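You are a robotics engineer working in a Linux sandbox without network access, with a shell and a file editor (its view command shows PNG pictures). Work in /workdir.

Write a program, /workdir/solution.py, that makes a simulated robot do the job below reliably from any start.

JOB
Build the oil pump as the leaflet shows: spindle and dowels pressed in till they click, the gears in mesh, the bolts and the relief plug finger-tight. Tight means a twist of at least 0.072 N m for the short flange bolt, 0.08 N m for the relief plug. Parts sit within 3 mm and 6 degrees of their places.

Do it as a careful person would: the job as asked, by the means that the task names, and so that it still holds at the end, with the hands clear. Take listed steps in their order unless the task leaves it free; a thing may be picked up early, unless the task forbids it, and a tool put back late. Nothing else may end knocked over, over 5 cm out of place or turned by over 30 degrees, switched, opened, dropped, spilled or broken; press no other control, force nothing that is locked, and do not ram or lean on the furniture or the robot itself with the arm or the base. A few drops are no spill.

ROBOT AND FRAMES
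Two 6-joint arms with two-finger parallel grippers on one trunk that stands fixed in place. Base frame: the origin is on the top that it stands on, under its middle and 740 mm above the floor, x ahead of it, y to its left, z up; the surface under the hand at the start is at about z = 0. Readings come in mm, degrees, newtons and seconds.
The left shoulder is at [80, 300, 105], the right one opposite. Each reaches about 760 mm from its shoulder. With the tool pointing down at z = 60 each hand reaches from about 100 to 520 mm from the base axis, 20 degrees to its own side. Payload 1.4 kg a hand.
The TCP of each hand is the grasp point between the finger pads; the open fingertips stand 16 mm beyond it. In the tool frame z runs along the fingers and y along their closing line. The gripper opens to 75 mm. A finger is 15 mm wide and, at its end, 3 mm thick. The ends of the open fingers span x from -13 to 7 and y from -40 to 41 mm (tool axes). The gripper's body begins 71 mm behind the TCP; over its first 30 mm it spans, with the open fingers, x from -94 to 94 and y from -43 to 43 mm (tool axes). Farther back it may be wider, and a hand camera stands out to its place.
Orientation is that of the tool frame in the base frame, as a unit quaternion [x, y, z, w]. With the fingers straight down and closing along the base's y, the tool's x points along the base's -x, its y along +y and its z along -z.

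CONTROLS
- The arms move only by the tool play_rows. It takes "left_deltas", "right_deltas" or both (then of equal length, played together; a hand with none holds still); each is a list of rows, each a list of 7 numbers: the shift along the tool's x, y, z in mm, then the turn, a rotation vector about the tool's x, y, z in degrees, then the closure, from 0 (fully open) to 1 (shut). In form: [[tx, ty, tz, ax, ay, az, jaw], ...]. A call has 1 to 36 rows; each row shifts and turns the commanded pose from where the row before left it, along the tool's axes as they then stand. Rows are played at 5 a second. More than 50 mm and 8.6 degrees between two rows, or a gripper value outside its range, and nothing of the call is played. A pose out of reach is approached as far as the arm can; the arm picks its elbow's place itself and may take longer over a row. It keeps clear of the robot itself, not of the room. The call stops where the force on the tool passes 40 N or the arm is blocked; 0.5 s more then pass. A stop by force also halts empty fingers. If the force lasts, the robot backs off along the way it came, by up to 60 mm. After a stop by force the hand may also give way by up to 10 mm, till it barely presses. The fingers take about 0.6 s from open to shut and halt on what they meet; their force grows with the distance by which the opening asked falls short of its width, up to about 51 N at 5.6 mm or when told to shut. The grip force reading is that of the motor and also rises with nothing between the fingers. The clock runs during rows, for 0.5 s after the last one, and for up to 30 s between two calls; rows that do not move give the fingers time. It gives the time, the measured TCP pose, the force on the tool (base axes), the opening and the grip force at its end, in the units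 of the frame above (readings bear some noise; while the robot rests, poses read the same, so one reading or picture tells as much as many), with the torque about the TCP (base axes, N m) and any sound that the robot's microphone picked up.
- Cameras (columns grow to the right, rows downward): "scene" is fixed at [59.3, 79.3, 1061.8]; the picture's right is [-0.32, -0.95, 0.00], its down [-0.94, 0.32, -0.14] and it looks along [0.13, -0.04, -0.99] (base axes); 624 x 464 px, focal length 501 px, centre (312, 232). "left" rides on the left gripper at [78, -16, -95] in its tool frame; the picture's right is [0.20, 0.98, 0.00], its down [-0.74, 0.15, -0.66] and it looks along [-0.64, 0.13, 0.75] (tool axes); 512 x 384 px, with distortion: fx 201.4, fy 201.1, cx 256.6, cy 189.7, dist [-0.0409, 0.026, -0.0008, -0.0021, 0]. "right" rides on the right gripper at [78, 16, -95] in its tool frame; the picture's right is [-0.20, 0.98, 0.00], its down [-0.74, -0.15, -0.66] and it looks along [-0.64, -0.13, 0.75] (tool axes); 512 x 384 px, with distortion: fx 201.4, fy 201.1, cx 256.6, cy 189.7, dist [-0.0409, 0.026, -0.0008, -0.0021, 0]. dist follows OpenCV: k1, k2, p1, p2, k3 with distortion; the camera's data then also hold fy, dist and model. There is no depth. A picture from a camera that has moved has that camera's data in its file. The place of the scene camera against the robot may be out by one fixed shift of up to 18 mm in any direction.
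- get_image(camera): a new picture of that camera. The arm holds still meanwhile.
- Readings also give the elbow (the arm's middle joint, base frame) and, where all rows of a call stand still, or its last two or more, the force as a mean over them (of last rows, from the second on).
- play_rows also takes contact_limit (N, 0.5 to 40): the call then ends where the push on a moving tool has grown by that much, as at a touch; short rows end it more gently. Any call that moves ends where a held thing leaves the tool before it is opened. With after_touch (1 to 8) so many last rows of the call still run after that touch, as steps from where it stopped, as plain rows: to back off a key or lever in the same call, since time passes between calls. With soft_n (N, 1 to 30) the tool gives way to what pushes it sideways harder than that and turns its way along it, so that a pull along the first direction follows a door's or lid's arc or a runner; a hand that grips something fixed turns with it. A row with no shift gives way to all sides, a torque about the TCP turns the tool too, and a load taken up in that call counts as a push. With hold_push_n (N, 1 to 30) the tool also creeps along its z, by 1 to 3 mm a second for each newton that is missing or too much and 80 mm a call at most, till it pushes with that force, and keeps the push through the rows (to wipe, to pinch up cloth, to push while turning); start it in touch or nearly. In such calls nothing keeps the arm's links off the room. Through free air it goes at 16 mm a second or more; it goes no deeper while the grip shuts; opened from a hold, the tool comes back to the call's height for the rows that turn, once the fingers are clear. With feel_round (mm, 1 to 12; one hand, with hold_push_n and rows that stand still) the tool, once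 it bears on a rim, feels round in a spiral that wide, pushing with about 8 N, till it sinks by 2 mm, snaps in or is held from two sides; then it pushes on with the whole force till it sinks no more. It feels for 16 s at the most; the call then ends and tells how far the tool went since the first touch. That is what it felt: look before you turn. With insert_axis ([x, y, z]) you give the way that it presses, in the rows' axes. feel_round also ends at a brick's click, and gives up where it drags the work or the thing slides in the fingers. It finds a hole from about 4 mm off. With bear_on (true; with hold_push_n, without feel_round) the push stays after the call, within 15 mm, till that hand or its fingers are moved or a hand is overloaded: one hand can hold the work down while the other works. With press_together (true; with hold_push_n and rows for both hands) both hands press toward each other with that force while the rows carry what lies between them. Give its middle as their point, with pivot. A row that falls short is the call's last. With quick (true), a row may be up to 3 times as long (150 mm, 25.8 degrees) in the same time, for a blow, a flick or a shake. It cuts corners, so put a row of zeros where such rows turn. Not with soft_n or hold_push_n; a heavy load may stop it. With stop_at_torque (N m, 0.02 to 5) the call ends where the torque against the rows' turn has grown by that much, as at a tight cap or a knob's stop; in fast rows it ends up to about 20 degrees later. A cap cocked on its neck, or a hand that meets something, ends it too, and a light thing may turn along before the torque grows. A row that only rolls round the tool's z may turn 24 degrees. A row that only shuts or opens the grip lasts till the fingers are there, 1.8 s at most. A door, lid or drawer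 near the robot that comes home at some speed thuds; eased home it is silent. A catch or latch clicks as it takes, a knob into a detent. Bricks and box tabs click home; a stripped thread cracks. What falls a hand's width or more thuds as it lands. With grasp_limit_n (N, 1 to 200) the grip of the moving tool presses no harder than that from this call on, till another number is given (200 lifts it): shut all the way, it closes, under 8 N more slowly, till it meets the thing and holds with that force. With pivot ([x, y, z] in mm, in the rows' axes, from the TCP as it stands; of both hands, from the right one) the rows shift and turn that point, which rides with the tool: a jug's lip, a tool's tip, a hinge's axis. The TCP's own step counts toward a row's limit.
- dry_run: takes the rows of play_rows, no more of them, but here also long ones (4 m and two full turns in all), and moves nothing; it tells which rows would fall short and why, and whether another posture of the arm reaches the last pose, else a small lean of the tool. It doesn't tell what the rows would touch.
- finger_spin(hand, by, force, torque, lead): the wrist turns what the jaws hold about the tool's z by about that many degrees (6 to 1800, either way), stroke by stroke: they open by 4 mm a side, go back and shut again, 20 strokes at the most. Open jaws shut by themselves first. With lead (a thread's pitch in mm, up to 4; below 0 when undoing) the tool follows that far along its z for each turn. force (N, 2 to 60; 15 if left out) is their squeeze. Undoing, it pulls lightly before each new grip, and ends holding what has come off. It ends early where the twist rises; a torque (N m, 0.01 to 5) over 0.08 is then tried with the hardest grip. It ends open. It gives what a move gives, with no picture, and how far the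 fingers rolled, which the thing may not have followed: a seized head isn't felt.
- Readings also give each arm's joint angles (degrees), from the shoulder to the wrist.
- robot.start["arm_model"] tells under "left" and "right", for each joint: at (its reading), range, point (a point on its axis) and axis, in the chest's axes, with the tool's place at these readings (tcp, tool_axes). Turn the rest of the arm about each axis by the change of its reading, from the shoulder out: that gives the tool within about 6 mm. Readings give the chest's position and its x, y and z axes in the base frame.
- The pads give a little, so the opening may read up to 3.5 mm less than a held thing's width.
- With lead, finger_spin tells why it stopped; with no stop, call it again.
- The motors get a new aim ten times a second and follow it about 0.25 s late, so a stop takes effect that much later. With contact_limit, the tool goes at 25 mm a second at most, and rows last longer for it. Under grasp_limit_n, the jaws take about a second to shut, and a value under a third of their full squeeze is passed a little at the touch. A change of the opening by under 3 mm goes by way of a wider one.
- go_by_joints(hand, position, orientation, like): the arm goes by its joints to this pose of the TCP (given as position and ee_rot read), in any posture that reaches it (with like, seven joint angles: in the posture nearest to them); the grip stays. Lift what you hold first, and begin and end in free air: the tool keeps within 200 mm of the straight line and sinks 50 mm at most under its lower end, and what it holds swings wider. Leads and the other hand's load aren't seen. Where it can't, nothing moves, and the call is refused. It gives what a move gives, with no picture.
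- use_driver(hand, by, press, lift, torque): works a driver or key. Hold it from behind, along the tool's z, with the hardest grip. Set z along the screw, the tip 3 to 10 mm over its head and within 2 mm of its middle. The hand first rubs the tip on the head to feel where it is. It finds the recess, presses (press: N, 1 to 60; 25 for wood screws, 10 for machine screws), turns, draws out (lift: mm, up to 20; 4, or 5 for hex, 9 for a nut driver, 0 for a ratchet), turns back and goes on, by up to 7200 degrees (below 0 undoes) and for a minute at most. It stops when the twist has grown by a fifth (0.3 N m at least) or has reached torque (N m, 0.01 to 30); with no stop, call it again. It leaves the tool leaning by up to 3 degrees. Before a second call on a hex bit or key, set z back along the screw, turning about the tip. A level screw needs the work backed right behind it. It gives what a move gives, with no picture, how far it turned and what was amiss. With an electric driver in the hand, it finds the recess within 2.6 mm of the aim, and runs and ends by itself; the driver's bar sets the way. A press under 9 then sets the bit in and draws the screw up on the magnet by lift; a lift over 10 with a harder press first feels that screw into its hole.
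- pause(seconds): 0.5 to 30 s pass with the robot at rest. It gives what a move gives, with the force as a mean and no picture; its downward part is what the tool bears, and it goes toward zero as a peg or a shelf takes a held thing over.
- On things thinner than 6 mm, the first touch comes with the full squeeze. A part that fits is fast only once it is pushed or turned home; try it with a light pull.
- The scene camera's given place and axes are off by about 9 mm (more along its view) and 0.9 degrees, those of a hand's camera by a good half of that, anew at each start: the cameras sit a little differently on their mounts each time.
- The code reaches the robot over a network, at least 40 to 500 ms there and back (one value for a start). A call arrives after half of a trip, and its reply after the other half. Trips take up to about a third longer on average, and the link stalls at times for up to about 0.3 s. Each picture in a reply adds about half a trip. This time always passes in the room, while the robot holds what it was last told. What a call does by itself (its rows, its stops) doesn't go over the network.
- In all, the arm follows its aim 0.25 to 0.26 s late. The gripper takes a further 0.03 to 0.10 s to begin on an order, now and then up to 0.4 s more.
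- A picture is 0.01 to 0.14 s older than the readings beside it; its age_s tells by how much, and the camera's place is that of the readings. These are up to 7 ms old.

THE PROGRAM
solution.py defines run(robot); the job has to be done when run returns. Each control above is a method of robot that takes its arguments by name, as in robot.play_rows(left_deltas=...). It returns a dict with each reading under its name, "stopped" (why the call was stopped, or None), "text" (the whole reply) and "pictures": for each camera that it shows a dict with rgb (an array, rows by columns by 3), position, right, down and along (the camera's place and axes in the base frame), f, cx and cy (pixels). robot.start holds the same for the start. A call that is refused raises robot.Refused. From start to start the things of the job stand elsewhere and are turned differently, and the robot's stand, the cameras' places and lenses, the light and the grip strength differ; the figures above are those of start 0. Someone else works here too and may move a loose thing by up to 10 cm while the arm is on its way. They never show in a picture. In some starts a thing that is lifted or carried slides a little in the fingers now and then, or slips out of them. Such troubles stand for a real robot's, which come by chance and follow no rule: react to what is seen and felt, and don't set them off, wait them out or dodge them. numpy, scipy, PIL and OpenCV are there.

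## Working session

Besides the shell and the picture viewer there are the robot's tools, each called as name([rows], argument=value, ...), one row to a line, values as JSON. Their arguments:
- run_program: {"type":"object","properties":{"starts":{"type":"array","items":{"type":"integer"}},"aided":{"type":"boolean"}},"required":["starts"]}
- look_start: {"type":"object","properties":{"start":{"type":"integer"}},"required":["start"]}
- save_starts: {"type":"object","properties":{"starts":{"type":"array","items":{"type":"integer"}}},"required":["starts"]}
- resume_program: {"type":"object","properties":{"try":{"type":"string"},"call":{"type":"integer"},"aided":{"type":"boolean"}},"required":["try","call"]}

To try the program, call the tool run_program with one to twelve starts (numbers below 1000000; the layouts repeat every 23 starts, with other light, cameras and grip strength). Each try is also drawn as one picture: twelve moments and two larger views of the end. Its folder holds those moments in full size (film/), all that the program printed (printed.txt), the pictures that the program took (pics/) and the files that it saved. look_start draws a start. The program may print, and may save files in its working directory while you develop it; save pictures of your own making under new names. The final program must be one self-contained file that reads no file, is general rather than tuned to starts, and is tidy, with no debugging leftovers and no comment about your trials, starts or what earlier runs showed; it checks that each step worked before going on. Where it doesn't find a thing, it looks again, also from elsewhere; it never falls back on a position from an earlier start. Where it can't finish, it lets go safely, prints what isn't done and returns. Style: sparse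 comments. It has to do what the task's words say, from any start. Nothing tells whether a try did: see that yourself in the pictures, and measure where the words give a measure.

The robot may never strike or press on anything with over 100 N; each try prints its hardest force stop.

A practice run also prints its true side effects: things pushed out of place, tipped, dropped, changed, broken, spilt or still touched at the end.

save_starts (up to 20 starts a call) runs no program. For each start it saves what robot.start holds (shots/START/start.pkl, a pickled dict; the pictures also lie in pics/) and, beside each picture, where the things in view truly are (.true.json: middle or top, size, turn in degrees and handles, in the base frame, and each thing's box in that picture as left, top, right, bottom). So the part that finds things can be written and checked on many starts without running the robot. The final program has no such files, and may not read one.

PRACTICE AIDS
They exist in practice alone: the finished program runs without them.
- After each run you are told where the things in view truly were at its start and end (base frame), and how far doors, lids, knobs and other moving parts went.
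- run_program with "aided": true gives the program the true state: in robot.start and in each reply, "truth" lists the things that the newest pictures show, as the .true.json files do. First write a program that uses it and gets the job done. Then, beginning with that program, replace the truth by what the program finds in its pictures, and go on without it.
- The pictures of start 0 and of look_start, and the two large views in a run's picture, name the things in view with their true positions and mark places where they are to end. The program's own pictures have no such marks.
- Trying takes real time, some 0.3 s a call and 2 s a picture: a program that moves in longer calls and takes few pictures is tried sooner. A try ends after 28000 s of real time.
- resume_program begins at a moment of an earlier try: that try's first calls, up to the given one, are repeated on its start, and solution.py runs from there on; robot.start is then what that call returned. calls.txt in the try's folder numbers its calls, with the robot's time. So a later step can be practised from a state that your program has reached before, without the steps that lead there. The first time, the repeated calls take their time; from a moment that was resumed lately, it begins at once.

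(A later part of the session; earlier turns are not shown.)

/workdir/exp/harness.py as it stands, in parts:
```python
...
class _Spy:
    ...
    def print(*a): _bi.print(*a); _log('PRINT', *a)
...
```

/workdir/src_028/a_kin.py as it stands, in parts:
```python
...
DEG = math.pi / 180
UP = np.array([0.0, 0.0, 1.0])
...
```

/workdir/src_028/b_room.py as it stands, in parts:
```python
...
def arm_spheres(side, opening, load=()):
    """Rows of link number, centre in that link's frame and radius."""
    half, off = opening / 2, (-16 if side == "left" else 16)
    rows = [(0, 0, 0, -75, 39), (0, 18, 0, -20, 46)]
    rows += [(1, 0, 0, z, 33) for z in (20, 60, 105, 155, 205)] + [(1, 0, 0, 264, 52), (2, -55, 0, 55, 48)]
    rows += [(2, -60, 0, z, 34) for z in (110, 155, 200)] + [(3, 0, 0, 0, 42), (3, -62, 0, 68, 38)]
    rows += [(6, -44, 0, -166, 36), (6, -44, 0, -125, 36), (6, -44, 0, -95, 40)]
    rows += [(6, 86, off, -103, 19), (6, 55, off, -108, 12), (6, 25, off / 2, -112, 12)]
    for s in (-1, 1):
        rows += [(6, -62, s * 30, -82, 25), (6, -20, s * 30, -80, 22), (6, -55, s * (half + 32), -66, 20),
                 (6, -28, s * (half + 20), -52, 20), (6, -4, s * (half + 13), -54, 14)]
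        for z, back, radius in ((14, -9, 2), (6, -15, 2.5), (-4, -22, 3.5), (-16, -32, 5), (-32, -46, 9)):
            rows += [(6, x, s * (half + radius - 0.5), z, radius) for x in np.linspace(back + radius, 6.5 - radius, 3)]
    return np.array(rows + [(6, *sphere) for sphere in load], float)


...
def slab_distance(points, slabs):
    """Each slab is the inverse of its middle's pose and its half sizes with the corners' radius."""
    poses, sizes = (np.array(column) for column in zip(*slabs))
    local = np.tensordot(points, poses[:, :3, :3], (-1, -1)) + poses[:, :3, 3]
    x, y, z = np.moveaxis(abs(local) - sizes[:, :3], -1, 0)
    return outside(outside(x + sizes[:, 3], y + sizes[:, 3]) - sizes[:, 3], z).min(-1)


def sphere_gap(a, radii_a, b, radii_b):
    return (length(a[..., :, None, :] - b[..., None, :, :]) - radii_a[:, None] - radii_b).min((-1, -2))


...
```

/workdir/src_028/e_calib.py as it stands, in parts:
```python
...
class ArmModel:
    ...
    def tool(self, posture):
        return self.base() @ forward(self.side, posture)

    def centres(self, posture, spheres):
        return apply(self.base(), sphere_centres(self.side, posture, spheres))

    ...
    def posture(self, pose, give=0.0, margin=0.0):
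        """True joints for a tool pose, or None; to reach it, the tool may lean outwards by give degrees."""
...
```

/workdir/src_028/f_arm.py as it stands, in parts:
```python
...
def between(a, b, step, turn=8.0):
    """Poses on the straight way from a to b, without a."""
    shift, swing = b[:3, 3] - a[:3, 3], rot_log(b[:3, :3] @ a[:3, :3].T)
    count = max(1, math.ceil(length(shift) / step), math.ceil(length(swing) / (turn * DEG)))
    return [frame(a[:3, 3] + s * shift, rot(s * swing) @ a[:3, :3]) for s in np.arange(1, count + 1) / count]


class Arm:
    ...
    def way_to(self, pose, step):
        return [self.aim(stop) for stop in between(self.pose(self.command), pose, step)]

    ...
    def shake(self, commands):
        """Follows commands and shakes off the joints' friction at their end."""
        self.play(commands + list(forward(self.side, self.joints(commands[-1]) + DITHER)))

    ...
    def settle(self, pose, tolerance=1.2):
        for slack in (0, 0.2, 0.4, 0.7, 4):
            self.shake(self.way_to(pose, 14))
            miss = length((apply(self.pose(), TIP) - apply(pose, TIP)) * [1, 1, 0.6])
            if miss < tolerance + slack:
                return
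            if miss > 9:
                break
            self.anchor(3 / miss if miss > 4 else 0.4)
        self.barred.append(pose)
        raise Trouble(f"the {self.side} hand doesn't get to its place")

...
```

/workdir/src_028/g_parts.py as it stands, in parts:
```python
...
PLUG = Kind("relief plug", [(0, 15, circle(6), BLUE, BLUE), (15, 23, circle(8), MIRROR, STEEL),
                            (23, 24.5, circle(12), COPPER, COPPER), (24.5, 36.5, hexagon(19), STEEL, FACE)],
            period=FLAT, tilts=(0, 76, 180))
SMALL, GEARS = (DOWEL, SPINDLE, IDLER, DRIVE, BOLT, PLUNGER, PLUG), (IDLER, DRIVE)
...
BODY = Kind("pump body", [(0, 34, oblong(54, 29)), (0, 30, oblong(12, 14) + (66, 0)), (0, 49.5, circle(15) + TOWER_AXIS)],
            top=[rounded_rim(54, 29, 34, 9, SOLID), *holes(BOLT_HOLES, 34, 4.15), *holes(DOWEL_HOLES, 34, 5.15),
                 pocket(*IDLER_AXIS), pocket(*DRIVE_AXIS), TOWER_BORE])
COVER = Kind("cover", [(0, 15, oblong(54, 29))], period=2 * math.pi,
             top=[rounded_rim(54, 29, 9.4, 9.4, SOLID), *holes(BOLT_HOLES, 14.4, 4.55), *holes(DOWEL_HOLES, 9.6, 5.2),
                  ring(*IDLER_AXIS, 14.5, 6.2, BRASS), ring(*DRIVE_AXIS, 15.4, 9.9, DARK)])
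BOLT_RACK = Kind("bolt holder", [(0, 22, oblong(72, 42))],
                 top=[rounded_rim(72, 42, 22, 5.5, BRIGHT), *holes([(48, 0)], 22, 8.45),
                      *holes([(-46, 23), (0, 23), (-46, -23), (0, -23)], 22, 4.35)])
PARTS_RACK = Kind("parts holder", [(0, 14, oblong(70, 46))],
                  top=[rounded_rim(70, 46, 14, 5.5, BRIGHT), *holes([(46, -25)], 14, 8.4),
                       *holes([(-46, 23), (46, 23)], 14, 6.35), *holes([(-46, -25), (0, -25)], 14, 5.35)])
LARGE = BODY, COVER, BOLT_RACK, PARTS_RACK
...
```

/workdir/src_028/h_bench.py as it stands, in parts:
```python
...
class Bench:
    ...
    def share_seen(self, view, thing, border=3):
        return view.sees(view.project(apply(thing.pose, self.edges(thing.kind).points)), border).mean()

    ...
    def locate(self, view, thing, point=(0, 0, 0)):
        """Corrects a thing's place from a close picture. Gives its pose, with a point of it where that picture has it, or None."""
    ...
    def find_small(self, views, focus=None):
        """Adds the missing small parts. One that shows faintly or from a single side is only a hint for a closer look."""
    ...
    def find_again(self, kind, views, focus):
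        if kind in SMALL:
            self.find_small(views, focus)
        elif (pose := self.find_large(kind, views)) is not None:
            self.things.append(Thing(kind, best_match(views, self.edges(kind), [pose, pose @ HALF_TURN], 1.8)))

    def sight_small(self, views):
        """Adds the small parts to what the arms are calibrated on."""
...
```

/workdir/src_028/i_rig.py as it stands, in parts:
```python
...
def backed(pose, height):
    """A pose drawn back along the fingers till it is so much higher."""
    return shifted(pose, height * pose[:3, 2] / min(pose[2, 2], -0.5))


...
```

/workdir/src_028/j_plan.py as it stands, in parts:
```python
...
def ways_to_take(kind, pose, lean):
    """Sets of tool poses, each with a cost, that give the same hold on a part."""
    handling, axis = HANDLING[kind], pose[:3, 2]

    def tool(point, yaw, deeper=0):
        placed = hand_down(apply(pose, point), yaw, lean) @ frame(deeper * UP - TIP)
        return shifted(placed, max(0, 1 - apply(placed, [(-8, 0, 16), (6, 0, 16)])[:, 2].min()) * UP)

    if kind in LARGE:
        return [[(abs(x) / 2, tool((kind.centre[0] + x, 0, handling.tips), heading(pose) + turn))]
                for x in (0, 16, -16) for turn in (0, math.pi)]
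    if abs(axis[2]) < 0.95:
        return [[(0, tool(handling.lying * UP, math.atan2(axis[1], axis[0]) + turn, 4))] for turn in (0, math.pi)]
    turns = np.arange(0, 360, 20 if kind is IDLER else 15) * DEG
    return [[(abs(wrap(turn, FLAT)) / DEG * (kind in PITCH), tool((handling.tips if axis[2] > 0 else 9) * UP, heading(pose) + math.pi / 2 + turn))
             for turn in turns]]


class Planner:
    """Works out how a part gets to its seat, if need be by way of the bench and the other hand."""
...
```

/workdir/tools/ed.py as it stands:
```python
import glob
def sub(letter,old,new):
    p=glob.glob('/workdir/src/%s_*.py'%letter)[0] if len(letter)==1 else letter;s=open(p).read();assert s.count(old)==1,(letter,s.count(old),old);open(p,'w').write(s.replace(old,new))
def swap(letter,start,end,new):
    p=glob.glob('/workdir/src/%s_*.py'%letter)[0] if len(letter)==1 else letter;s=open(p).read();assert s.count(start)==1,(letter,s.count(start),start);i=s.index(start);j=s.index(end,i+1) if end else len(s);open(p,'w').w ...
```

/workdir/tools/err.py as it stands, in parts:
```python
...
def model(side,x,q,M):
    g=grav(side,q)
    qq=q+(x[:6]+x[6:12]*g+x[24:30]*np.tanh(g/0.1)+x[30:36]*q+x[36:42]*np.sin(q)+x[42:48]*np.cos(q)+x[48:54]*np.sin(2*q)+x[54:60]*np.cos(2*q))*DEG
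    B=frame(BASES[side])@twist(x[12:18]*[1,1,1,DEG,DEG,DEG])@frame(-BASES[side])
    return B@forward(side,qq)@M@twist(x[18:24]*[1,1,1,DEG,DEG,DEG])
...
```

```bash
cd /workdir/tools; cat > q.py <<'EOF'
exec(open('ed.py').read())
sub('f', """            self.shake(self.way_to(pose, 14))
            miss""", """            *commands, last = [self.command] + self.way_to(pose, 14)
            self.shake(commands[1:] + between(commands[-1], last, 5))
            miss""")
sub('b', """    rows += [(6, 86, off, -103, 19), (6, 55, off, -108, 12), (6, 25, off / 2, -112, 12)]
    for s in (-1, 1):
""", """    rows += [(6, 55, off, -108, 12), (6, 25, off / 2, -112, 12)]
    for s in (-1, 1):
        rows += [(6, 92, off + s * 10, -97, 15), (6, 78, off + s * 10, -110, 15)]
""")
sub('j', """        return [[(0, tool(handling.lying * UP, math.atan2(axis[1], axis[0]) + turn, 4))] for turn in (0, math.pi)]""",
"""        deeper = 7 if kind in (PLUG, *GEARS) else 4
        return [[(0, tool(handling.lying * UP, math.atan2(axis[1], axis[0]) + turn, deeper))] for turn in (0, math.pi)]""")
sub('h', """        if kind in SMALL:
            self.find_small(views, focus)
""", """        if kind in SMALL:
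            for holder in [thing for thing in self.things if thing.kind in LARGE and thing.kind not in (BODY, COVER)]:
                for view in [view for view in views if self.share_seen(view, holder, 25) > 0.9][:1]:
                    self.locate(view, holder)
            self.find_small(views, focus)
""")
EOF
python q.py; cat ../src/g_parts.py | sed -n 1,140p; cat t5.py
```

```text
# ------------------------------------------------------------------ things

MAT, STEEL, BLACK, GOLD, BLUE, COPPER, FLANK, MIRROR, FACE = range(9)


def circle(radius):
    angles = np.arange(0, 360, 20) * DEG
    return radius * np.column_stack([np.cos(angles), np.sin(angles)])


def hexagon(flats):
    angles = np.arange(30, 360, 60) * DEG
    return flats / math.sqrt(3) * np.column_stack([np.cos(angles), np.sin(angles)])


def gear_outline():
    half = np.array([[-11.0, 2.0, 0], [-15.3, 2.5, 0], [-19.2, 0.7, 0]])
    tooth = np.vstack([half, half[::-1] * [1, -1, 1]])
    return np.vstack([tooth @ rot_z(k * TOOTH).T for k in range(9)])[:, :2]


def oblong(half_x, half_y):
    return box_corners((-half_x, -half_y), (half_x, half_y))


def leaflet_edges():
    edges = Edges([(x, 0, 0) for x in range(-200, 201, 16)], [(0, -1, 0)] * 26, SOLID)
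    for s, z in itertools.product((-1, 1), np.repeat([12, 39, 66, 99], 3)):
        edges += Edges([(s * 210, 0.463 * z, z)], [(s, 0, 0)], BRIGHT, [(0, 0.42, 0.907)])
    return edges


def holes(places, z, radius):
    return [ring(x, y, z, radius, DARK) for x, y in places]


def pocket(x, y):
    rim = ring(x, y, 34, 19.65, ANY, 2.5)
    return rim[rim.points[:, 0] * np.sign(x) > 2]


def centre_dot(height):
    across = 3.2 * ring(0, 0, 0, 1, DARK).normals[:6]
    return Edges(0 * across + height * UP, 0 * across + UP, DARK, across)


def groove(height, radius):
    line = ring(0, 0, height, radius, DARK)
    return Edges(line.points, line.normals, DARK, 0 * line.points + 1.7 * UP)


class Kind:
    """A sort of thing: slices from its foot up, each with two heights, an outline and materials.

    The top of a large thing is given by its rim and the holes in it.
    The ends of a pin differ only by a dark mark, whose tangents lead off it."""

    def __init__(self, name, slices, count=1, period=None, tilts=(0,), top=(), mark=None):
        self.name, self.slices, self.count, self.period = name, slices, count, period
        self.tilts, self.top, self.mark = tilts, top, mark
        self.edges = sum(top[1:], top[0]) if top else None
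        self.height = slices[-1][1]
        self.materials = {material for piece in slices for material in piece[3:]}
        self.hulls = [np.vstack([np.column_stack([outline, np.full(len(outline), z)]) for z in (low, high)])
                      for low, high, outline, *_ in slices]
        self.corners = np.vstack(self.hulls)
        self.box = box_corners(self.corners.min(0), self.corners.max(0))
        self.radius = length(self.corners - self.height / 2 * UP).max()
        self.centre = np.average([hull.mean(0) for hull in self.hulls], 0, [np.ptp(hull, axis=0).prod() for hull in self.hulls])

    def middle(self, pose):
        return apply(pose, self.height / 2 * UP)

    def resting(self, place, yaw=0.0, tilt=0.0):
        """The pose with the middle over a place and the lowest point level with it."""
        pose = frame(rotation=rot_z(yaw) @ rot([0, tilt, 0])) @ frame(-self.height / 2 * UP)
        return shifted(pose, place - apply(pose, self.corners)[:, 2].min() * UP)

    def slabs(self, pose):
        slabs = []
        for hull in self.hulls:
            middle, half = hull.mean(0), np.ptp(hull, axis=0) / 2
            radius = length((hull - middle)[:, :2]).max()
            sizes = (*half, 5) if len(hull) == 8 else (radius, radius, half[2], radius)
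            slabs.append((inverse(pose @ frame(middle)), sizes))
        return slabs

    def draw(self, labels, pixels, eye_height):
        ends = np.cumsum([2 * len(outline) for _, _, outline, _, _ in self.slices])[:-1]
        pieces = zip(self.slices, np.split(np.rint(np.clip(pixels, -3000, 3000) * 8).astype(np.int32), ends))
        for (low, high, _, side, face), rims in sorted(pieces, key=lambda piece: -abs(piece[0][0] + piece[0][1] - 2 * eye_height)):
            under, over = np.split(rims, 2)
            convex = [rims[::6].copy(), *np.hstack([under.reshape(9, 6, 2), over.reshape(9, 6, 2)])] if len(over) == 54 else [rims]
            for points in convex:
                cv2.fillConvexPoly(labels, cv2.convexHull(points), side, shift=3)
            if not low < eye_height < high:
                cv2.fillPoly(labels, [over if eye_height > high else under], face, shift=3)

    def silhouette(self, view, pose):
        """Those rims of the slices that bound the part's picture; the pose leads into the camera's frame."""
        points, normals = [], []
        for rim in (half for hull in self.hulls for half in np.split(hull, 2)):
            for a, b in zip(rim, np.roll(rim, -1, 0)):
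                count = math.ceil(length(b - a) / 1.3)
                points += [a + (b - a) * (k + 0.5) / count for k in range(count)]
                normals += [unit(np.cross(b - a, UP))] * count
        rims, drawn = Edges(points, normals, ANY), np.zeros(np.multiply(view.size[::-1], 4), np.uint8)
        self.draw(drawn, 4 * view.pixels(apply(pose, self.corners)), inverse(pose)[2, 3])
        pixels, outwards = rims.in_picture(view, pose)
        return rims[sample(drawn, 4 * (pixels + np.array([0.45, 1.2, 2.2])[:, None, None] * outwards)).max(0) == 0]


TOOTH, FLAT = 40 * DEG, 60 * DEG
BOLT_HOLES, DOWEL_HOLES = [(-39, -20), (39, 20), (-39, 20), (39, -20)], [(-44.5, 0), (44.5, 0)]
IDLER_AXIS, DRIVE_AXIS, TOWER_AXIS = (-16, 0), (16, 0), (78, 0)

DOWEL = Kind("dowel", [(0, 1.2, circle(3.8), GOLD, GOLD), (1.2, 21.8, circle(5), GOLD, GOLD),
                       (21.8, 23, circle(3.8), GOLD, GOLD)], 2, tilts=(0, 90), mark=centre_dot(23))
SPINDLE = Kind("spindle", [(0, 1.2, circle(4.6), MIRROR, FACE), (1.2, 38.3, circle(6), MIRROR, FACE),
                           (38.3, 40, circle(4.4), STEEL, FACE)], tilts=(0, 90), mark=centre_dot(40))
IDLER = Kind("idler gear", [(0, 19.9, gear_outline(), FLANK, FACE), (19.9, 20, circle(6.2), FLANK, FLANK)],
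             period=TOOTH, tilts=(0, 90))
DRIVE = Kind("drive gear", [(0, 10.3, circle(6), FLANK, FACE), (10.3, 30.3, gear_outline(), FLANK, FACE),
                            (30.3, 55.8, circle(6), MIRROR, FACE), (55.8, 56.5, circle(5), STEEL, FACE)],
             period=TOOTH, tilts=(0, 90, 40, 116))
BOLT = Kind("bolt", [(0, 25, circle(4), BLACK, BLACK), (25, 27, circle(8.5), BLACK, BLACK),
                     (27, 36, hexagon(13), BLACK, BLACK)], 4, FLAT, (0, 80, 180))
PLUNGER = Kind("plunger", [(0, 17.3, circle(8), GOLD, GOLD), (17.3, 18, circle(7), GOLD, GOLD)],
               tilts=(0, 90), mark=groove(7, 8))
PLUG = Kind("relief plug", [(0, 15, circle(6), BLUE, BLUE), (15, 23, circle(8), MIRROR, STEEL),
                            (23, 24.5, circle(12), COPPER, COPPER), (24.5, 36.5, hexagon(19), STEEL, FACE)],
            period=FLAT, tilts=(0, 76, 180))
SMALL, GEARS = (DOWEL, SPINDLE, IDLER, DRIVE, BOLT, PLUNGER, PLUG), (IDLER, DRIVE)

TOWER_BORE = ring(*TOWER_AXIS, 49.2, 8.5, DARK)
BODY = Kind("pump body", [(0, 34, oblong(54, 29)), (0, 30, oblong(12, 14) + (66, 0)), (0, 49.5, circle(15) + TOWER_AXIS)],
            top=[rounded_rim(54, 29, 34, 9, SOLID), *holes(BOLT_HOLES, 34, 4.15), *holes(DOWEL_HOLES, 34, 5.15),
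                 pocket(*IDLER_AXIS), pocket(*DRIVE_AXIS), TOWER_BORE])
from data import *
exec(source())
mode=sys.argv[2] if len(sys.argv)>2 else ''
class Fake:
    class Refused(Exception): pass
    def __init__(s,st):
        s.start=st;s.r={k:v for k,v in st.items() if k!='pictures'};s.t=0
        s.P={k:frame(st[k+'_position'],Rotation.from_quat(st[k+'_ee_rot']).as_matrix()) for k in SIDES};s.w=0;s.gap=(99,)
    def dry_run(s,**kw): assert len(list(kw.values())[0])<=36; return {'text':'','stopped':None}
    def play_rows(s,**kw):
        k='left' if 'left_deltas' in kw else 'right';rows=kw[k+'_deltas'];assert len(rows)<=36
        for r in rows:
            assert length(np.array(r[:3]))<=50 and length(np.array(r[3:6]))<=(25.8 if kw.get('quick') else 8.6) and 0<=r[6]<=1
            s.P[k]=s.P[k]@frame(r[:3],rot(np.array(r[3:6])*DEG));q=solve_joints(k,s.P[k])
            if q is None or joint_margin(q)<-1.9*DEG: print('  OUT OF REACH',q/DEG if q is not None else None)
        s.t+=0.2*len(rows)+0.8;w=75*(1-rows[-1][6])
        s.r.update({k+'_position':s.P[k][:3,3],k+'_ee_rot':Rotation.from_matrix(s.P[k][:3,:3]).as_quat(),k+'_gripper_width':max(w,s.w),k+'_gripper_force':20*(w<s.w),k+'_wrist_torque':[0,0,.16],'text':'','stopped':None})
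        if 'stop_at_torque' in kw: s.r['stopped']='torque grew'
        return dict(s.r)
W={DOWEL:8.4,SPINDLE:10.4,IDLER:36.8,DRIVE:11.2,BOLT:12,PLUNGER:14.4,PLUG:18,COVER:57.6}
Bench.locate=lambda s,v,t,p=0:t.pose;Bench.measure_load=lambda s,v:v.load;Bench.read_teeth=lambda s,v,k:True;Bench.shows_fitted=lambda s,v,k:True
Descent.slide_in=lambda s,d:s.arm.line(s.at(d.depth));Descent.press_in=lambda s,e:s.arm.line(s.at(e.depth));Descent.touch_down=lambda s:s.arm.line(s.at(0))
def wrapm(c,n,f):
    o=getattr(c,n)
    def g(*a,**k): r=o(*a,**k);f(r,*a);return r
    setattr(c,n,g)
wrapm(Job,'pick_up',lambda r,j,st:out.append('%s%s%d'%(st.kind.name[:3],r.side[0].upper(),round(slant(r.load.hold)/DEG))))
wrapm(Job,'set_down',lambda r,j,a,st:out.append('>(%d,%d)'%tuple(j.bench.things[-1].middle()[:2])))
def lose(B,kind,place,dropped=False):
    a=J.holder()
    if a: B.put(kind,a.pose()@a.load.hold);out.append('ROUGH')
Bench.lose=lose
wrapm(Job,'insert',lambda r,j,st,a,se:out.append('=%d%s;'%(se.cost,'/%d'%round(se.swing/DEG) if se.swing else '')))
wrapm(Job,'choose_grasp',lambda r,j,st,th:(setattr(F,'w',W[st.kind]),r.cost>12 and out.append('c%d'%r.cost)))
def trace(c,n):
    o=getattr(c,n)
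    def g(*a,**k):
        t=time.time()
        try: return o(*a,**k)
        except Trouble as e:
            out.append('!'+n[0])
            if os.environ.get('V'): print(n,e,STEPS[J.done].kind.name,a[2][:3,3] if n=='hover' else '','yaw %.0f tilt %.0f'%(heading(a[2])/DEG,math.acos(-a[2][2,2])/DEG) if n=='hover' else '','%.1fs'%(time.time()-t),flush=True)
            raise
    setattr(c,n,g)
trace(Rig,'hover')
sb=Job.shift_body
def sb_(j,st,g,sh): F.w=57;out.append('SHIFT%s%d(%d,%d)'%(g.arm.side[0],g.cost,*sh[:2]));sb(j,st,g,sh)
Job.shift_body=sb_
for s in eval(sys.argv[1]):
    st,vs=raw_views(s,globals());F=Fake(st);J=Job(F);R=J.rig;B=pickle.load(open(f'/tmp/B2_{s}.pkl','rb'));out=[];t0=time.time()
    for th in B.things+B.fixtures: th.kind=[k for k in LARGE+SMALL+(POLE,PLATE) if k.name==th.kind.name][0]
    for k,v in B.hints.items():
        k=[x for x in SMALL if x.name==k.name][0]
        if v and B.missing(k): B.things.append(Thing(k,frame([120,375,0] if s==32 else v[-1]*[1,1,0])))
    B.hints=collections.defaultdict(list)
    rng=np.random.default_rng(s);B.map_mat([])
    if mode=='moved':
        for th in B.things:
            if th.kind in SMALL+(COVER,BODY) and rng.random()<0.6:
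                for _ in range(50):
                    new=th.kind.resting(th.middle()*[1,1,0]+rng.uniform(50,100)*rot_z(rng.uniform(0,6.3))[:,0],rng.uniform(0,6.3),rng.choice(th.kind.tilts)*DEG)
                    if B.space_at(apply(new,np.vstack([th.kind.corners]+[e.points for e in th.kind.top]))*[1,1,0],th).min()>2 and th.kind.middle(new)[0]>30: th.spot.pose=new;break
                out.append('[%s%d]'%(th.kind.name[:3],round(th.tilt()/DEG)))
    if mode=='lying':
        for th in B.things:
            if th.kind in SMALL and rng.random()<0.5: th.spot.pose=th.kind.resting(th.middle()*[1,1,0],rng.uniform(0,6.3),rng.choice(th.kind.tilts[1:]+(180,)*(th.kind in (DOWEL,SPINDLE)))*DEG);out.append('[%s%d]'%(th.kind.name[:3],round(th.tilt()/DEG)))
    J.bench=R.bench=B
    for a in R.arms: a.model=B.models[a.side];R.last_view[a.side]=[v for v in vs if v.camera==a.side][0]
    def look(a): v=copy.copy(R.last_view[a.side]);v.load=a.load;return v
    R.look=look
    def gb():
        for a in R.arms: out.append('s%d'%len(R.survey(a)))
    R.get_bearings=gb;R.searches=lambda k:[] if B.all(k) else (_ for _ in ()).throw(Stuck('lost'))
    import signal,traceback
    def alarm(a,f): raise Stuck('TIME '+' '.join(x.name for x in traceback.extract_stack(f)[2:9]))
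    signal.signal(signal.SIGALRM,alarm);signal.alarm(int(os.environ.get('T',170)))
    try: J.build()
    except Stuck as e: out.append('FAILED %s %s'%(e,np.round(B.letdowns)))
    signal.alarm(0);print(s,'L%d'%(s%23),' '.join(out),'sim %.0f cpu %.0f'%(F.t,time.time()-t0),flush=True)
```

```bash
cd /workdir/tools; sed -n 140,221p ../src/g_parts.py; export OMP_NUM_THREADS=1; T=250 timeout 570 ./par t5.py "[28,30,33,34,37,38,39,40,42,43,45,36,27,25]" > /tmp/t5_after.txt; sort /tmp/t5_before.txt | sed 's/ sim.*//' > /tmp/a; sort /tmp/t5_after.txt | sed 's/ sim.*//' > /tmp/b; diff /tmp/a /tmp/b | grep '^>' | sed 's/c[0-9][0-9] //g'
```

```text
                 pocket(*IDLER_AXIS), pocket(*DRIVE_AXIS), TOWER_BORE])
COVER = Kind("cover", [(0, 15, oblong(54, 29))], period=2 * math.pi,
             top=[rounded_rim(54, 29, 9.4, 9.4, SOLID), *holes(BOLT_HOLES, 14.4, 4.55), *holes(DOWEL_HOLES, 9.6, 5.2),
                  ring(*IDLER_AXIS, 14.5, 6.2, BRASS), ring(*DRIVE_AXIS, 15.4, 9.9, DARK)])
BOLT_RACK = Kind("bolt holder", [(0, 22, oblong(72, 42))],
                 top=[rounded_rim(72, 42, 22, 5.5, BRIGHT), *holes([(48, 0)], 22, 8.45),
                      *holes([(-46, 23), (0, 23), (-46, -23), (0, -23)], 22, 4.35)])
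PARTS_RACK = Kind("parts holder", [(0, 14, oblong(70, 46))],
                  top=[rounded_rim(70, 46, 14, 5.5, BRIGHT), *holes([(46, -25)], 14, 8.4),
                       *holes([(-46, 23), (46, 23)], 14, 6.35), *holes([(-46, -25), (0, -25)], 14, 5.35)])
LARGE = BODY, COVER, BOLT_RACK, PARTS_RACK

POLE = Kind("pole", [(0, 50, circle(51)), (50, 115, circle(47)), (115, 250, circle(29)), (250, 700, circle(29))],
            top=[ring(0, 0, 0, 48.5, SOLID, 3)])
PLATE = Kind("base plate", [(0, 3, oblong(38, 102))], top=[rounded_rim(36, 100, 2, 6, SOLID)])
PLINTH = Kind("room over a base plate", [(0, 55, oblong(34, 103))])


def evidence(cues):
    """For each material, from -1 to 1, how much more a pixel looks like it than like the mat."""
    dark, solid, yellow = np.moveaxis(cues, -1, 0)
    mat = ((solid < 0.25) & (dark < 0.55) & (abs(yellow) < 0.08)).astype(np.float32)
    dark = dark - cv2.GaussianBlur(mat * dark, (0, 0), 7) / (cv2.GaussianBlur(mat, (0, 0), 7) + 0.02)
    tinted = 4 * np.maximum(abs(yellow) - 0.08, 0)
    black = (dark + 0.5 * np.minimum(solid, 1)) / 0.9 - tinted
    grey = np.minimum(solid / 0.95, 1) - np.maximum(solid - 1.15, 0) - tinted
    steel, copper = grey - 1.5 * np.maximum(dark - 0.3, 0), solid / 1.6 - tinted / 2
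    amounts = [0 * dark + 0.5, steel, black, yellow / 0.46, -yellow / 0.34, copper, np.maximum(black, grey), steel, steel]
    return 2 * np.clip(amounts, 0, 1) - 1


class Patch:
    """The piece of a picture round a place, enlarged, to compare drawn parts with."""

    def __init__(self, view, place, radius, cell=0.3):
        self.view = view
        pixels = view.project(place + radius * np.vstack([np.eye(3), -np.eye(3), box_corners([-0.6] * 3, [0.6] * 3)]))
        self.low = np.clip(pixels.min(0), 0, np.subtract(view.size, 4)).astype(int)
        high = np.clip(pixels.max(0), self.low + 4, view.size).astype(int)
        cut = np.s_[self.low[1]:high[1], self.low[0]:high[0]]
        self.zoom = int(np.clip(round(length(place - view.pose[:3, 3]) / view.focal[0] / cell), 2, 4))
        gains = evidence(view.cues[cut])
        telling = (view.plain[cut] > 0) | (gains[STEEL:FLANK].max(0) < -0.2) | (gains[[GOLD, BLUE]].max(0) > -0.2)
        self.free = cv2.resize(telling.astype(np.uint8), None, fx=self.zoom, fy=self.zoom, interpolation=cv2.INTER_NEAREST)
        self.gains = [cv2.resize(cv2.GaussianBlur(gain * telling, (0, 0), 0.6), None, fx=self.zoom, fy=self.zoom) for gain in gains]

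    def compare(self, kind, pose):
        """The evidence for a part in this pose and the most that there could be, in pixels."""
        pixels = (self.view.project(apply(pose, kind.corners)) - self.low + 0.5) * self.zoom - 0.5
        low, high = (np.clip(bound, 0, self.free.shape[::-1]).astype(int) for bound in (pixels.min(0), pixels.max(0) + 2))
        if (high <= low).any():
            return np.zeros(2)
        cut = np.s_[low[1]:high[1], low[0]:high[0]]
        labels = np.zeros((high - low)[::-1], np.uint8)
        kind.draw(labels, pixels - low, (self.view.pose[:3, 3] - pose[:3, 3]) @ pose[:3, 2])
        labels *= self.free[cut]
        total, upright = np.zeros(2), pose[2, 2] ** 4
        weights = {FLANK: 0.55, MIRROR: 1 - upright, FACE: 0.2 + 0.8 * upright}  # steep steel mirrors the mat
        for material in kind.materials:
            inside = labels == material
            total += weights.get(material, 1.0) * np.array([self.gains[material][cut][inside].sum(), np.count_nonzero(inside)])
        return total / self.zoom ** 2


def fit_part(kind, patches, posed, starts, steps, doubt=None, effort=150):
    """Tunes the numbers that posed turns into a pose; gives them, the evidence and its most."""
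    def totals(numbers):
        return sum((patch.compare(kind, posed(numbers)) for patch in patches), np.zeros(2))

    def cost(numbers):
        return (doubt(numbers) if doubt else 0) - totals(numbers)[0]

    numbers = min(np.array(starts, float), key=cost)
    for size in (1.0, -0.3):
        simplex = numbers + size * np.vstack([np.zeros(len(steps)), np.diag(steps)])
        options = dict(initial_simplex=simplex, maxfev=effort // 2, xatol=0.02, fatol=0.2)
        numbers = optimize.minimize(cost, numbers, method="Nelder-Mead", options=options).x
    return numbers, *totals(numbers)


def resting_pose(kind, tilt, level, numbers):
    return kind.resting(np.array([numbers[0], numbers[1], level]), numbers[2] / 12, tilt)
> 25 L2 s8 s9 dowL0 =8; dowL-10 =16; spiL0 =9; idlL0 =-1; driL0 =-1; covL0 =0; bolL0 =33/180; bolL0 =29/180; bolL0 =36/180; bolL0 =29/180; pluL0 =8; relL0 =25/180;
> 27 L4 s8 s9 dowL0 =10; dowL-20 =23; spiR0 =9; idlR0 =-1; driL20 =1; covR0 =0; bolR0 =29/180; bolR0 =36/180; bolR0 =29/180; bolR0 =33/180; pluR0 =8; relR0 =35/180;
> 28 L5 s9 s8 dowR0 =8; dowL0 =14; spiR120 ROUGH >(109,79) c153 c150 spiL-46 >(110,99) spiL0 =9; idlL0 =-1; driL0 =2; c101 c101 covL0 >(389,-19) covR0 =0; bolL0 =34/180; bolR0 =32/180; bolR0 =30/180; bolR0 =36/180; pluL0 =8; relL0 =25/180;
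> 30 L7 s9 s8 dowR0 =8; dowL0 =26; spiR0 =9; idlR0 =1; driR0 =-1; c100 c100 covR0 >(149,-20) covR0 =-1; bolR0 =31/180; bolR0 =32/180; bolR0 =29/180; bolR0 =36/180; pluR0 =9; relR0 =47/180;
> 36 L13 s9 s9 dowL0 =8; dowL0 =8; spiL0 =9; idlL0 =1; driL0 =-1; covL0 =0; bolL0 =30/180; bolL0 =29/180; bolL0 =29/180; SHIFTr7(19,10) bolL0 =33/180; pluL0 =8; relR0 =37/120;
> 37 L14 s9 s7 dowL0 =8; dowL0 =8; spiL0 =9; idlL0 =-1; driL0 =-1; c152 c148 covR12 >(129,-100) covR0 =4; bolL0 =36/180; bolL0 =29/180; c101 c100 bolR0 >(109,-80) bolL0 =32/180; c103 c100 bolR0 >(129,-20) bolL0 =29/180; pluL0 =8; relL0 =25/180;
> 38 L15 s8 s9 dowL-10 =11; FAILED lost [[124. 299.  12.]]
> 39 L16 s9 s9 dowL0 =8; dowL0 =8; spiL0 =10; idlL0 =1; driL0 =-1; c122 c119 covR0 >(209,-160) covL0 =2; bolL0 =32/180; bolL0 =29/180; bolL0 =29/180; bolL0 =32/180; pluL0 =8; relL0 =25/180;
> 40 L17 s8 s9 dowL0 =8; dowL0 !h =9; spiL0 =9; idlL0 =0; driL0 =0; covR0 =1; bolR0 =34/180; bolL0 =50/180; bolR0 =29/180; SHIFTl6(-19,10) bolR0 =51/180; pluL0 =8; c102 c100 relR0 >(129,-60) relL0 =45/180;
> 42 L19 s8 s9 dowL0 =11; dowL0 =8; spiR0 =9; idlR0 =2; driR0 =1; covR0 =0; SHIFTr4(36,-21) bolR0 =32/180; bolR0 =36/180; bolR0 =29/180; bolR0 =33/180; pluR0 =8; relR0 =36/180;
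> 43 L20 s6 s9 dowL0 =8; dowL0 =39; spiR0 =9; idlL0 =13; driL0 =14; covR0 =0; bolR0 =33/180; bolR0 =56/180; SHIFTr5(-19,10) bolL0 =41/180; bolR0 =38/180; pluR0 =8; relR0 =40/180;
> dowel: no hand can take it where it is
```

```bash
cd /workdir/tools; export OMP_NUM_THREADS=1; cat > q.py <<'EOF'
import sys,os
src=open('t5.py').read()
src=src.replace("for s in eval(sys.argv[1]):","""
new_spheres=arm_spheres
def old_spheres(side,opening,load=()):
    r=new_spheres(side,opening,load);off=(-16 if side=='left' else 16)
    keep=~((r[:,0]==6)&(r[:,4]==15))
    return np.vstack([r[keep],(6,86,off,-103,19)])
arm_spheres=old_spheres
rg=Planner.rough_grasp
def rg_(p):
    g=rg(p)
    if g:
        room=copy.copy(p.wide[g.arm]);sp=new_spheres(g.arm.side,g.opening)
        for z in (0,8,18,30,45,76):
            q=g.arm.model.posture(backed(g.pose,z),12,1);c=g.arm.model.centres(q,sp);cam=(sp[:,0]==6)&(sp[:,4]==15);tr=sp[:,0]<=1
            print(z,np.round(c[cam].mean(0)),'slab',np.round(slab_distance(c[cam],room.slabs)-15,1),'own',round(float(sphere_gap(c[cam],sp[cam,4],c[tr],sp[tr,4])),1),np.round(q/DEG))
        os._exit(0)
    return g
Planner.rough_grasp=rg_
for s in eval(sys.argv[1]):""")
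exec(src)
EOF
timeout 300 python -u q.py "[38]"
```

```text
0 [124. 277. 152.] slab [ 89.9 100.   84.8  93.6] own -1.5 [ 29.  -1. 145.  66.  -6.  13.]
8 [127. 280. 160.] slab [ 98.6 108.6  93.4 102.3] own -3.0 [ 30.  -2. 143.  68.  -6.  13.]
18 [131. 284. 170.] slab [109.4 119.3 104.2 113.1] own -2.2 [ 30.  -2. 140.  71.  -6.  12.]
30 [136. 289. 182.] slab [122.4 132.2 117.2 126.1] own 2.4 [ 31.  -2. 137.  75.  -6.  12.]
45 [142. 295. 197.] slab [138.6 148.4 133.4 142.4] own 6.0 [ 31.  -2. 133.  78.  -6.  11.]
76 [155. 307. 228.] slab [172.2 181.9 167.  175.9] own 16.3 [ 32.  -1. 125.  86.  -5.  11.]
```

```bash
cd /workdir/tools; export OMP_NUM_THREADS=1; cat > q.py <<'EOF'
exec(open('ed.py').read())
sub('b', """    rows += [(6, 55, off, -108, 12), (6, 25, off / 2, -112, 12)]
    for s in (-1, 1):
        rows += [(6, 92, off + s * 10, -97, 15), (6, 78, off + s * 10, -110, 15)]
""", """    rows += [(6, 86, off, -103, 19), (6, 55, off, -108, 12), (6, 25, off / 2, -112, 12)]
    for s in (-1, 1):
        rows += [(5, 136, off + s * 11, 69, 15)]
""")
sub('g', "LARGE = BODY, COVER, BOLT_RACK, PARTS_RACK", "RACKS = BOLT_RACK, PARTS_RACK\nLARGE = BODY, COVER, *RACKS")
sub('h', """            for holder in [thing for thing in self.things if thing.kind in LARGE and thing.kind not in (BODY, COVER)]:
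                for view in [view for view in views if self.share_seen(view, holder, 25) > 0.9][:1]:
                    self.locate(view, holder)
""", """            for rack in [thing for thing in self.things if thing.kind in RACKS]:
                for view in [view for view in views if self.share_seen(view, rack, 25) > 0.9][:1]:
                    self.locate(view, rack)
""")
EOF
python q.py; T=250 timeout 570 ./par t5.py "[28,38,37,36,42,40]" | sed 's/c[0-9][0-9] //g'; T=250 timeout 300 ./par t5.py "[23,24,25,26]" lying | sed 's/c[0-9][0-9]* //g'
```

```text
28 L5 s9 s8 dowR0 =8; dowL0 =14; spiL-105 ROUGH >(110,100) c154 c152 spiL-46 >(110,99) spiL0 =9; idlL0 =-1; driL0 =2; c101 c101 covL0 >(389,-19) covL0 =0; bolL0 =34/180; bolR0 =32/180; bolR0 =30/180; bolR0 =36/180; pluL0 =8; relL0 =25/180; sim 842 cpu 67
37 L14 s9 s7 dowL0 =8; dowL0 =8; spiL0 =9; idlL0 =-1; driL0 =-1; c152 c148 covR12 >(129,-100) covR0 =4; bolL0 =36/180; bolL0 =29/180; c101 c100 bolR0 >(109,-80) bolL0 =32/180; c103 c100 bolR0 >(129,-20) bolL0 =29/180; pluL0 =8; relL0 =25/180; sim 882 cpu 63
42 L19 s8 s9 dowL0 =11; dowL0 =8; spiR0 =9; idlR0 =2; driR0 =1; covR0 =0; SHIFTr4(36,-21) bolR0 =32/180; bolR0 =36/180; bolR0 =29/180; bolR0 =33/180; pluR0 =8; relR0 =36/180; sim 764 cpu 76
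38 L15 s8 s9 dowL-10 =11; dowL-30 ROUGH >(109,0) dowL0 =8; spiL0 =9; idlL0 =1; driL0 =-1; covL0 =0; bolL0 =35/180; bolL0 =29/180; bolL0 =29/180; c102 c100 bolR0 >(149,39) bolL0 =30/180; pluL0 =8; c101 c100 relR0 >(109,-40) relL0 =26/180; sim 853 cpu 62
36 L13 s9 s9 dowL0 =8; dowL0 =8; spiL0 =9; idlL0 =1; driL0 =-1; covL0 =0; bolL0 =30/180; bolL0 =29/180; bolL0 =29/180; SHIFTr7(19,10) bolL0 =33/180; pluL0 =8; relR0 =37/120; sim 799 cpu 58
40 L17 s8 s9 dowL0 =8; dowL0 !h =9; spiL0 =9; idlL0 =0; driL0 =0; covR0 =1; bolR0 =34/180; bolL0 =50/180; bolR0 =29/180; SHIFTl6(-19,10) bolR0 =51/180; pluL0 =8; c102 c100 relR0 >(149,-20) relL0 =45/180; sim 892 cpu 98
```

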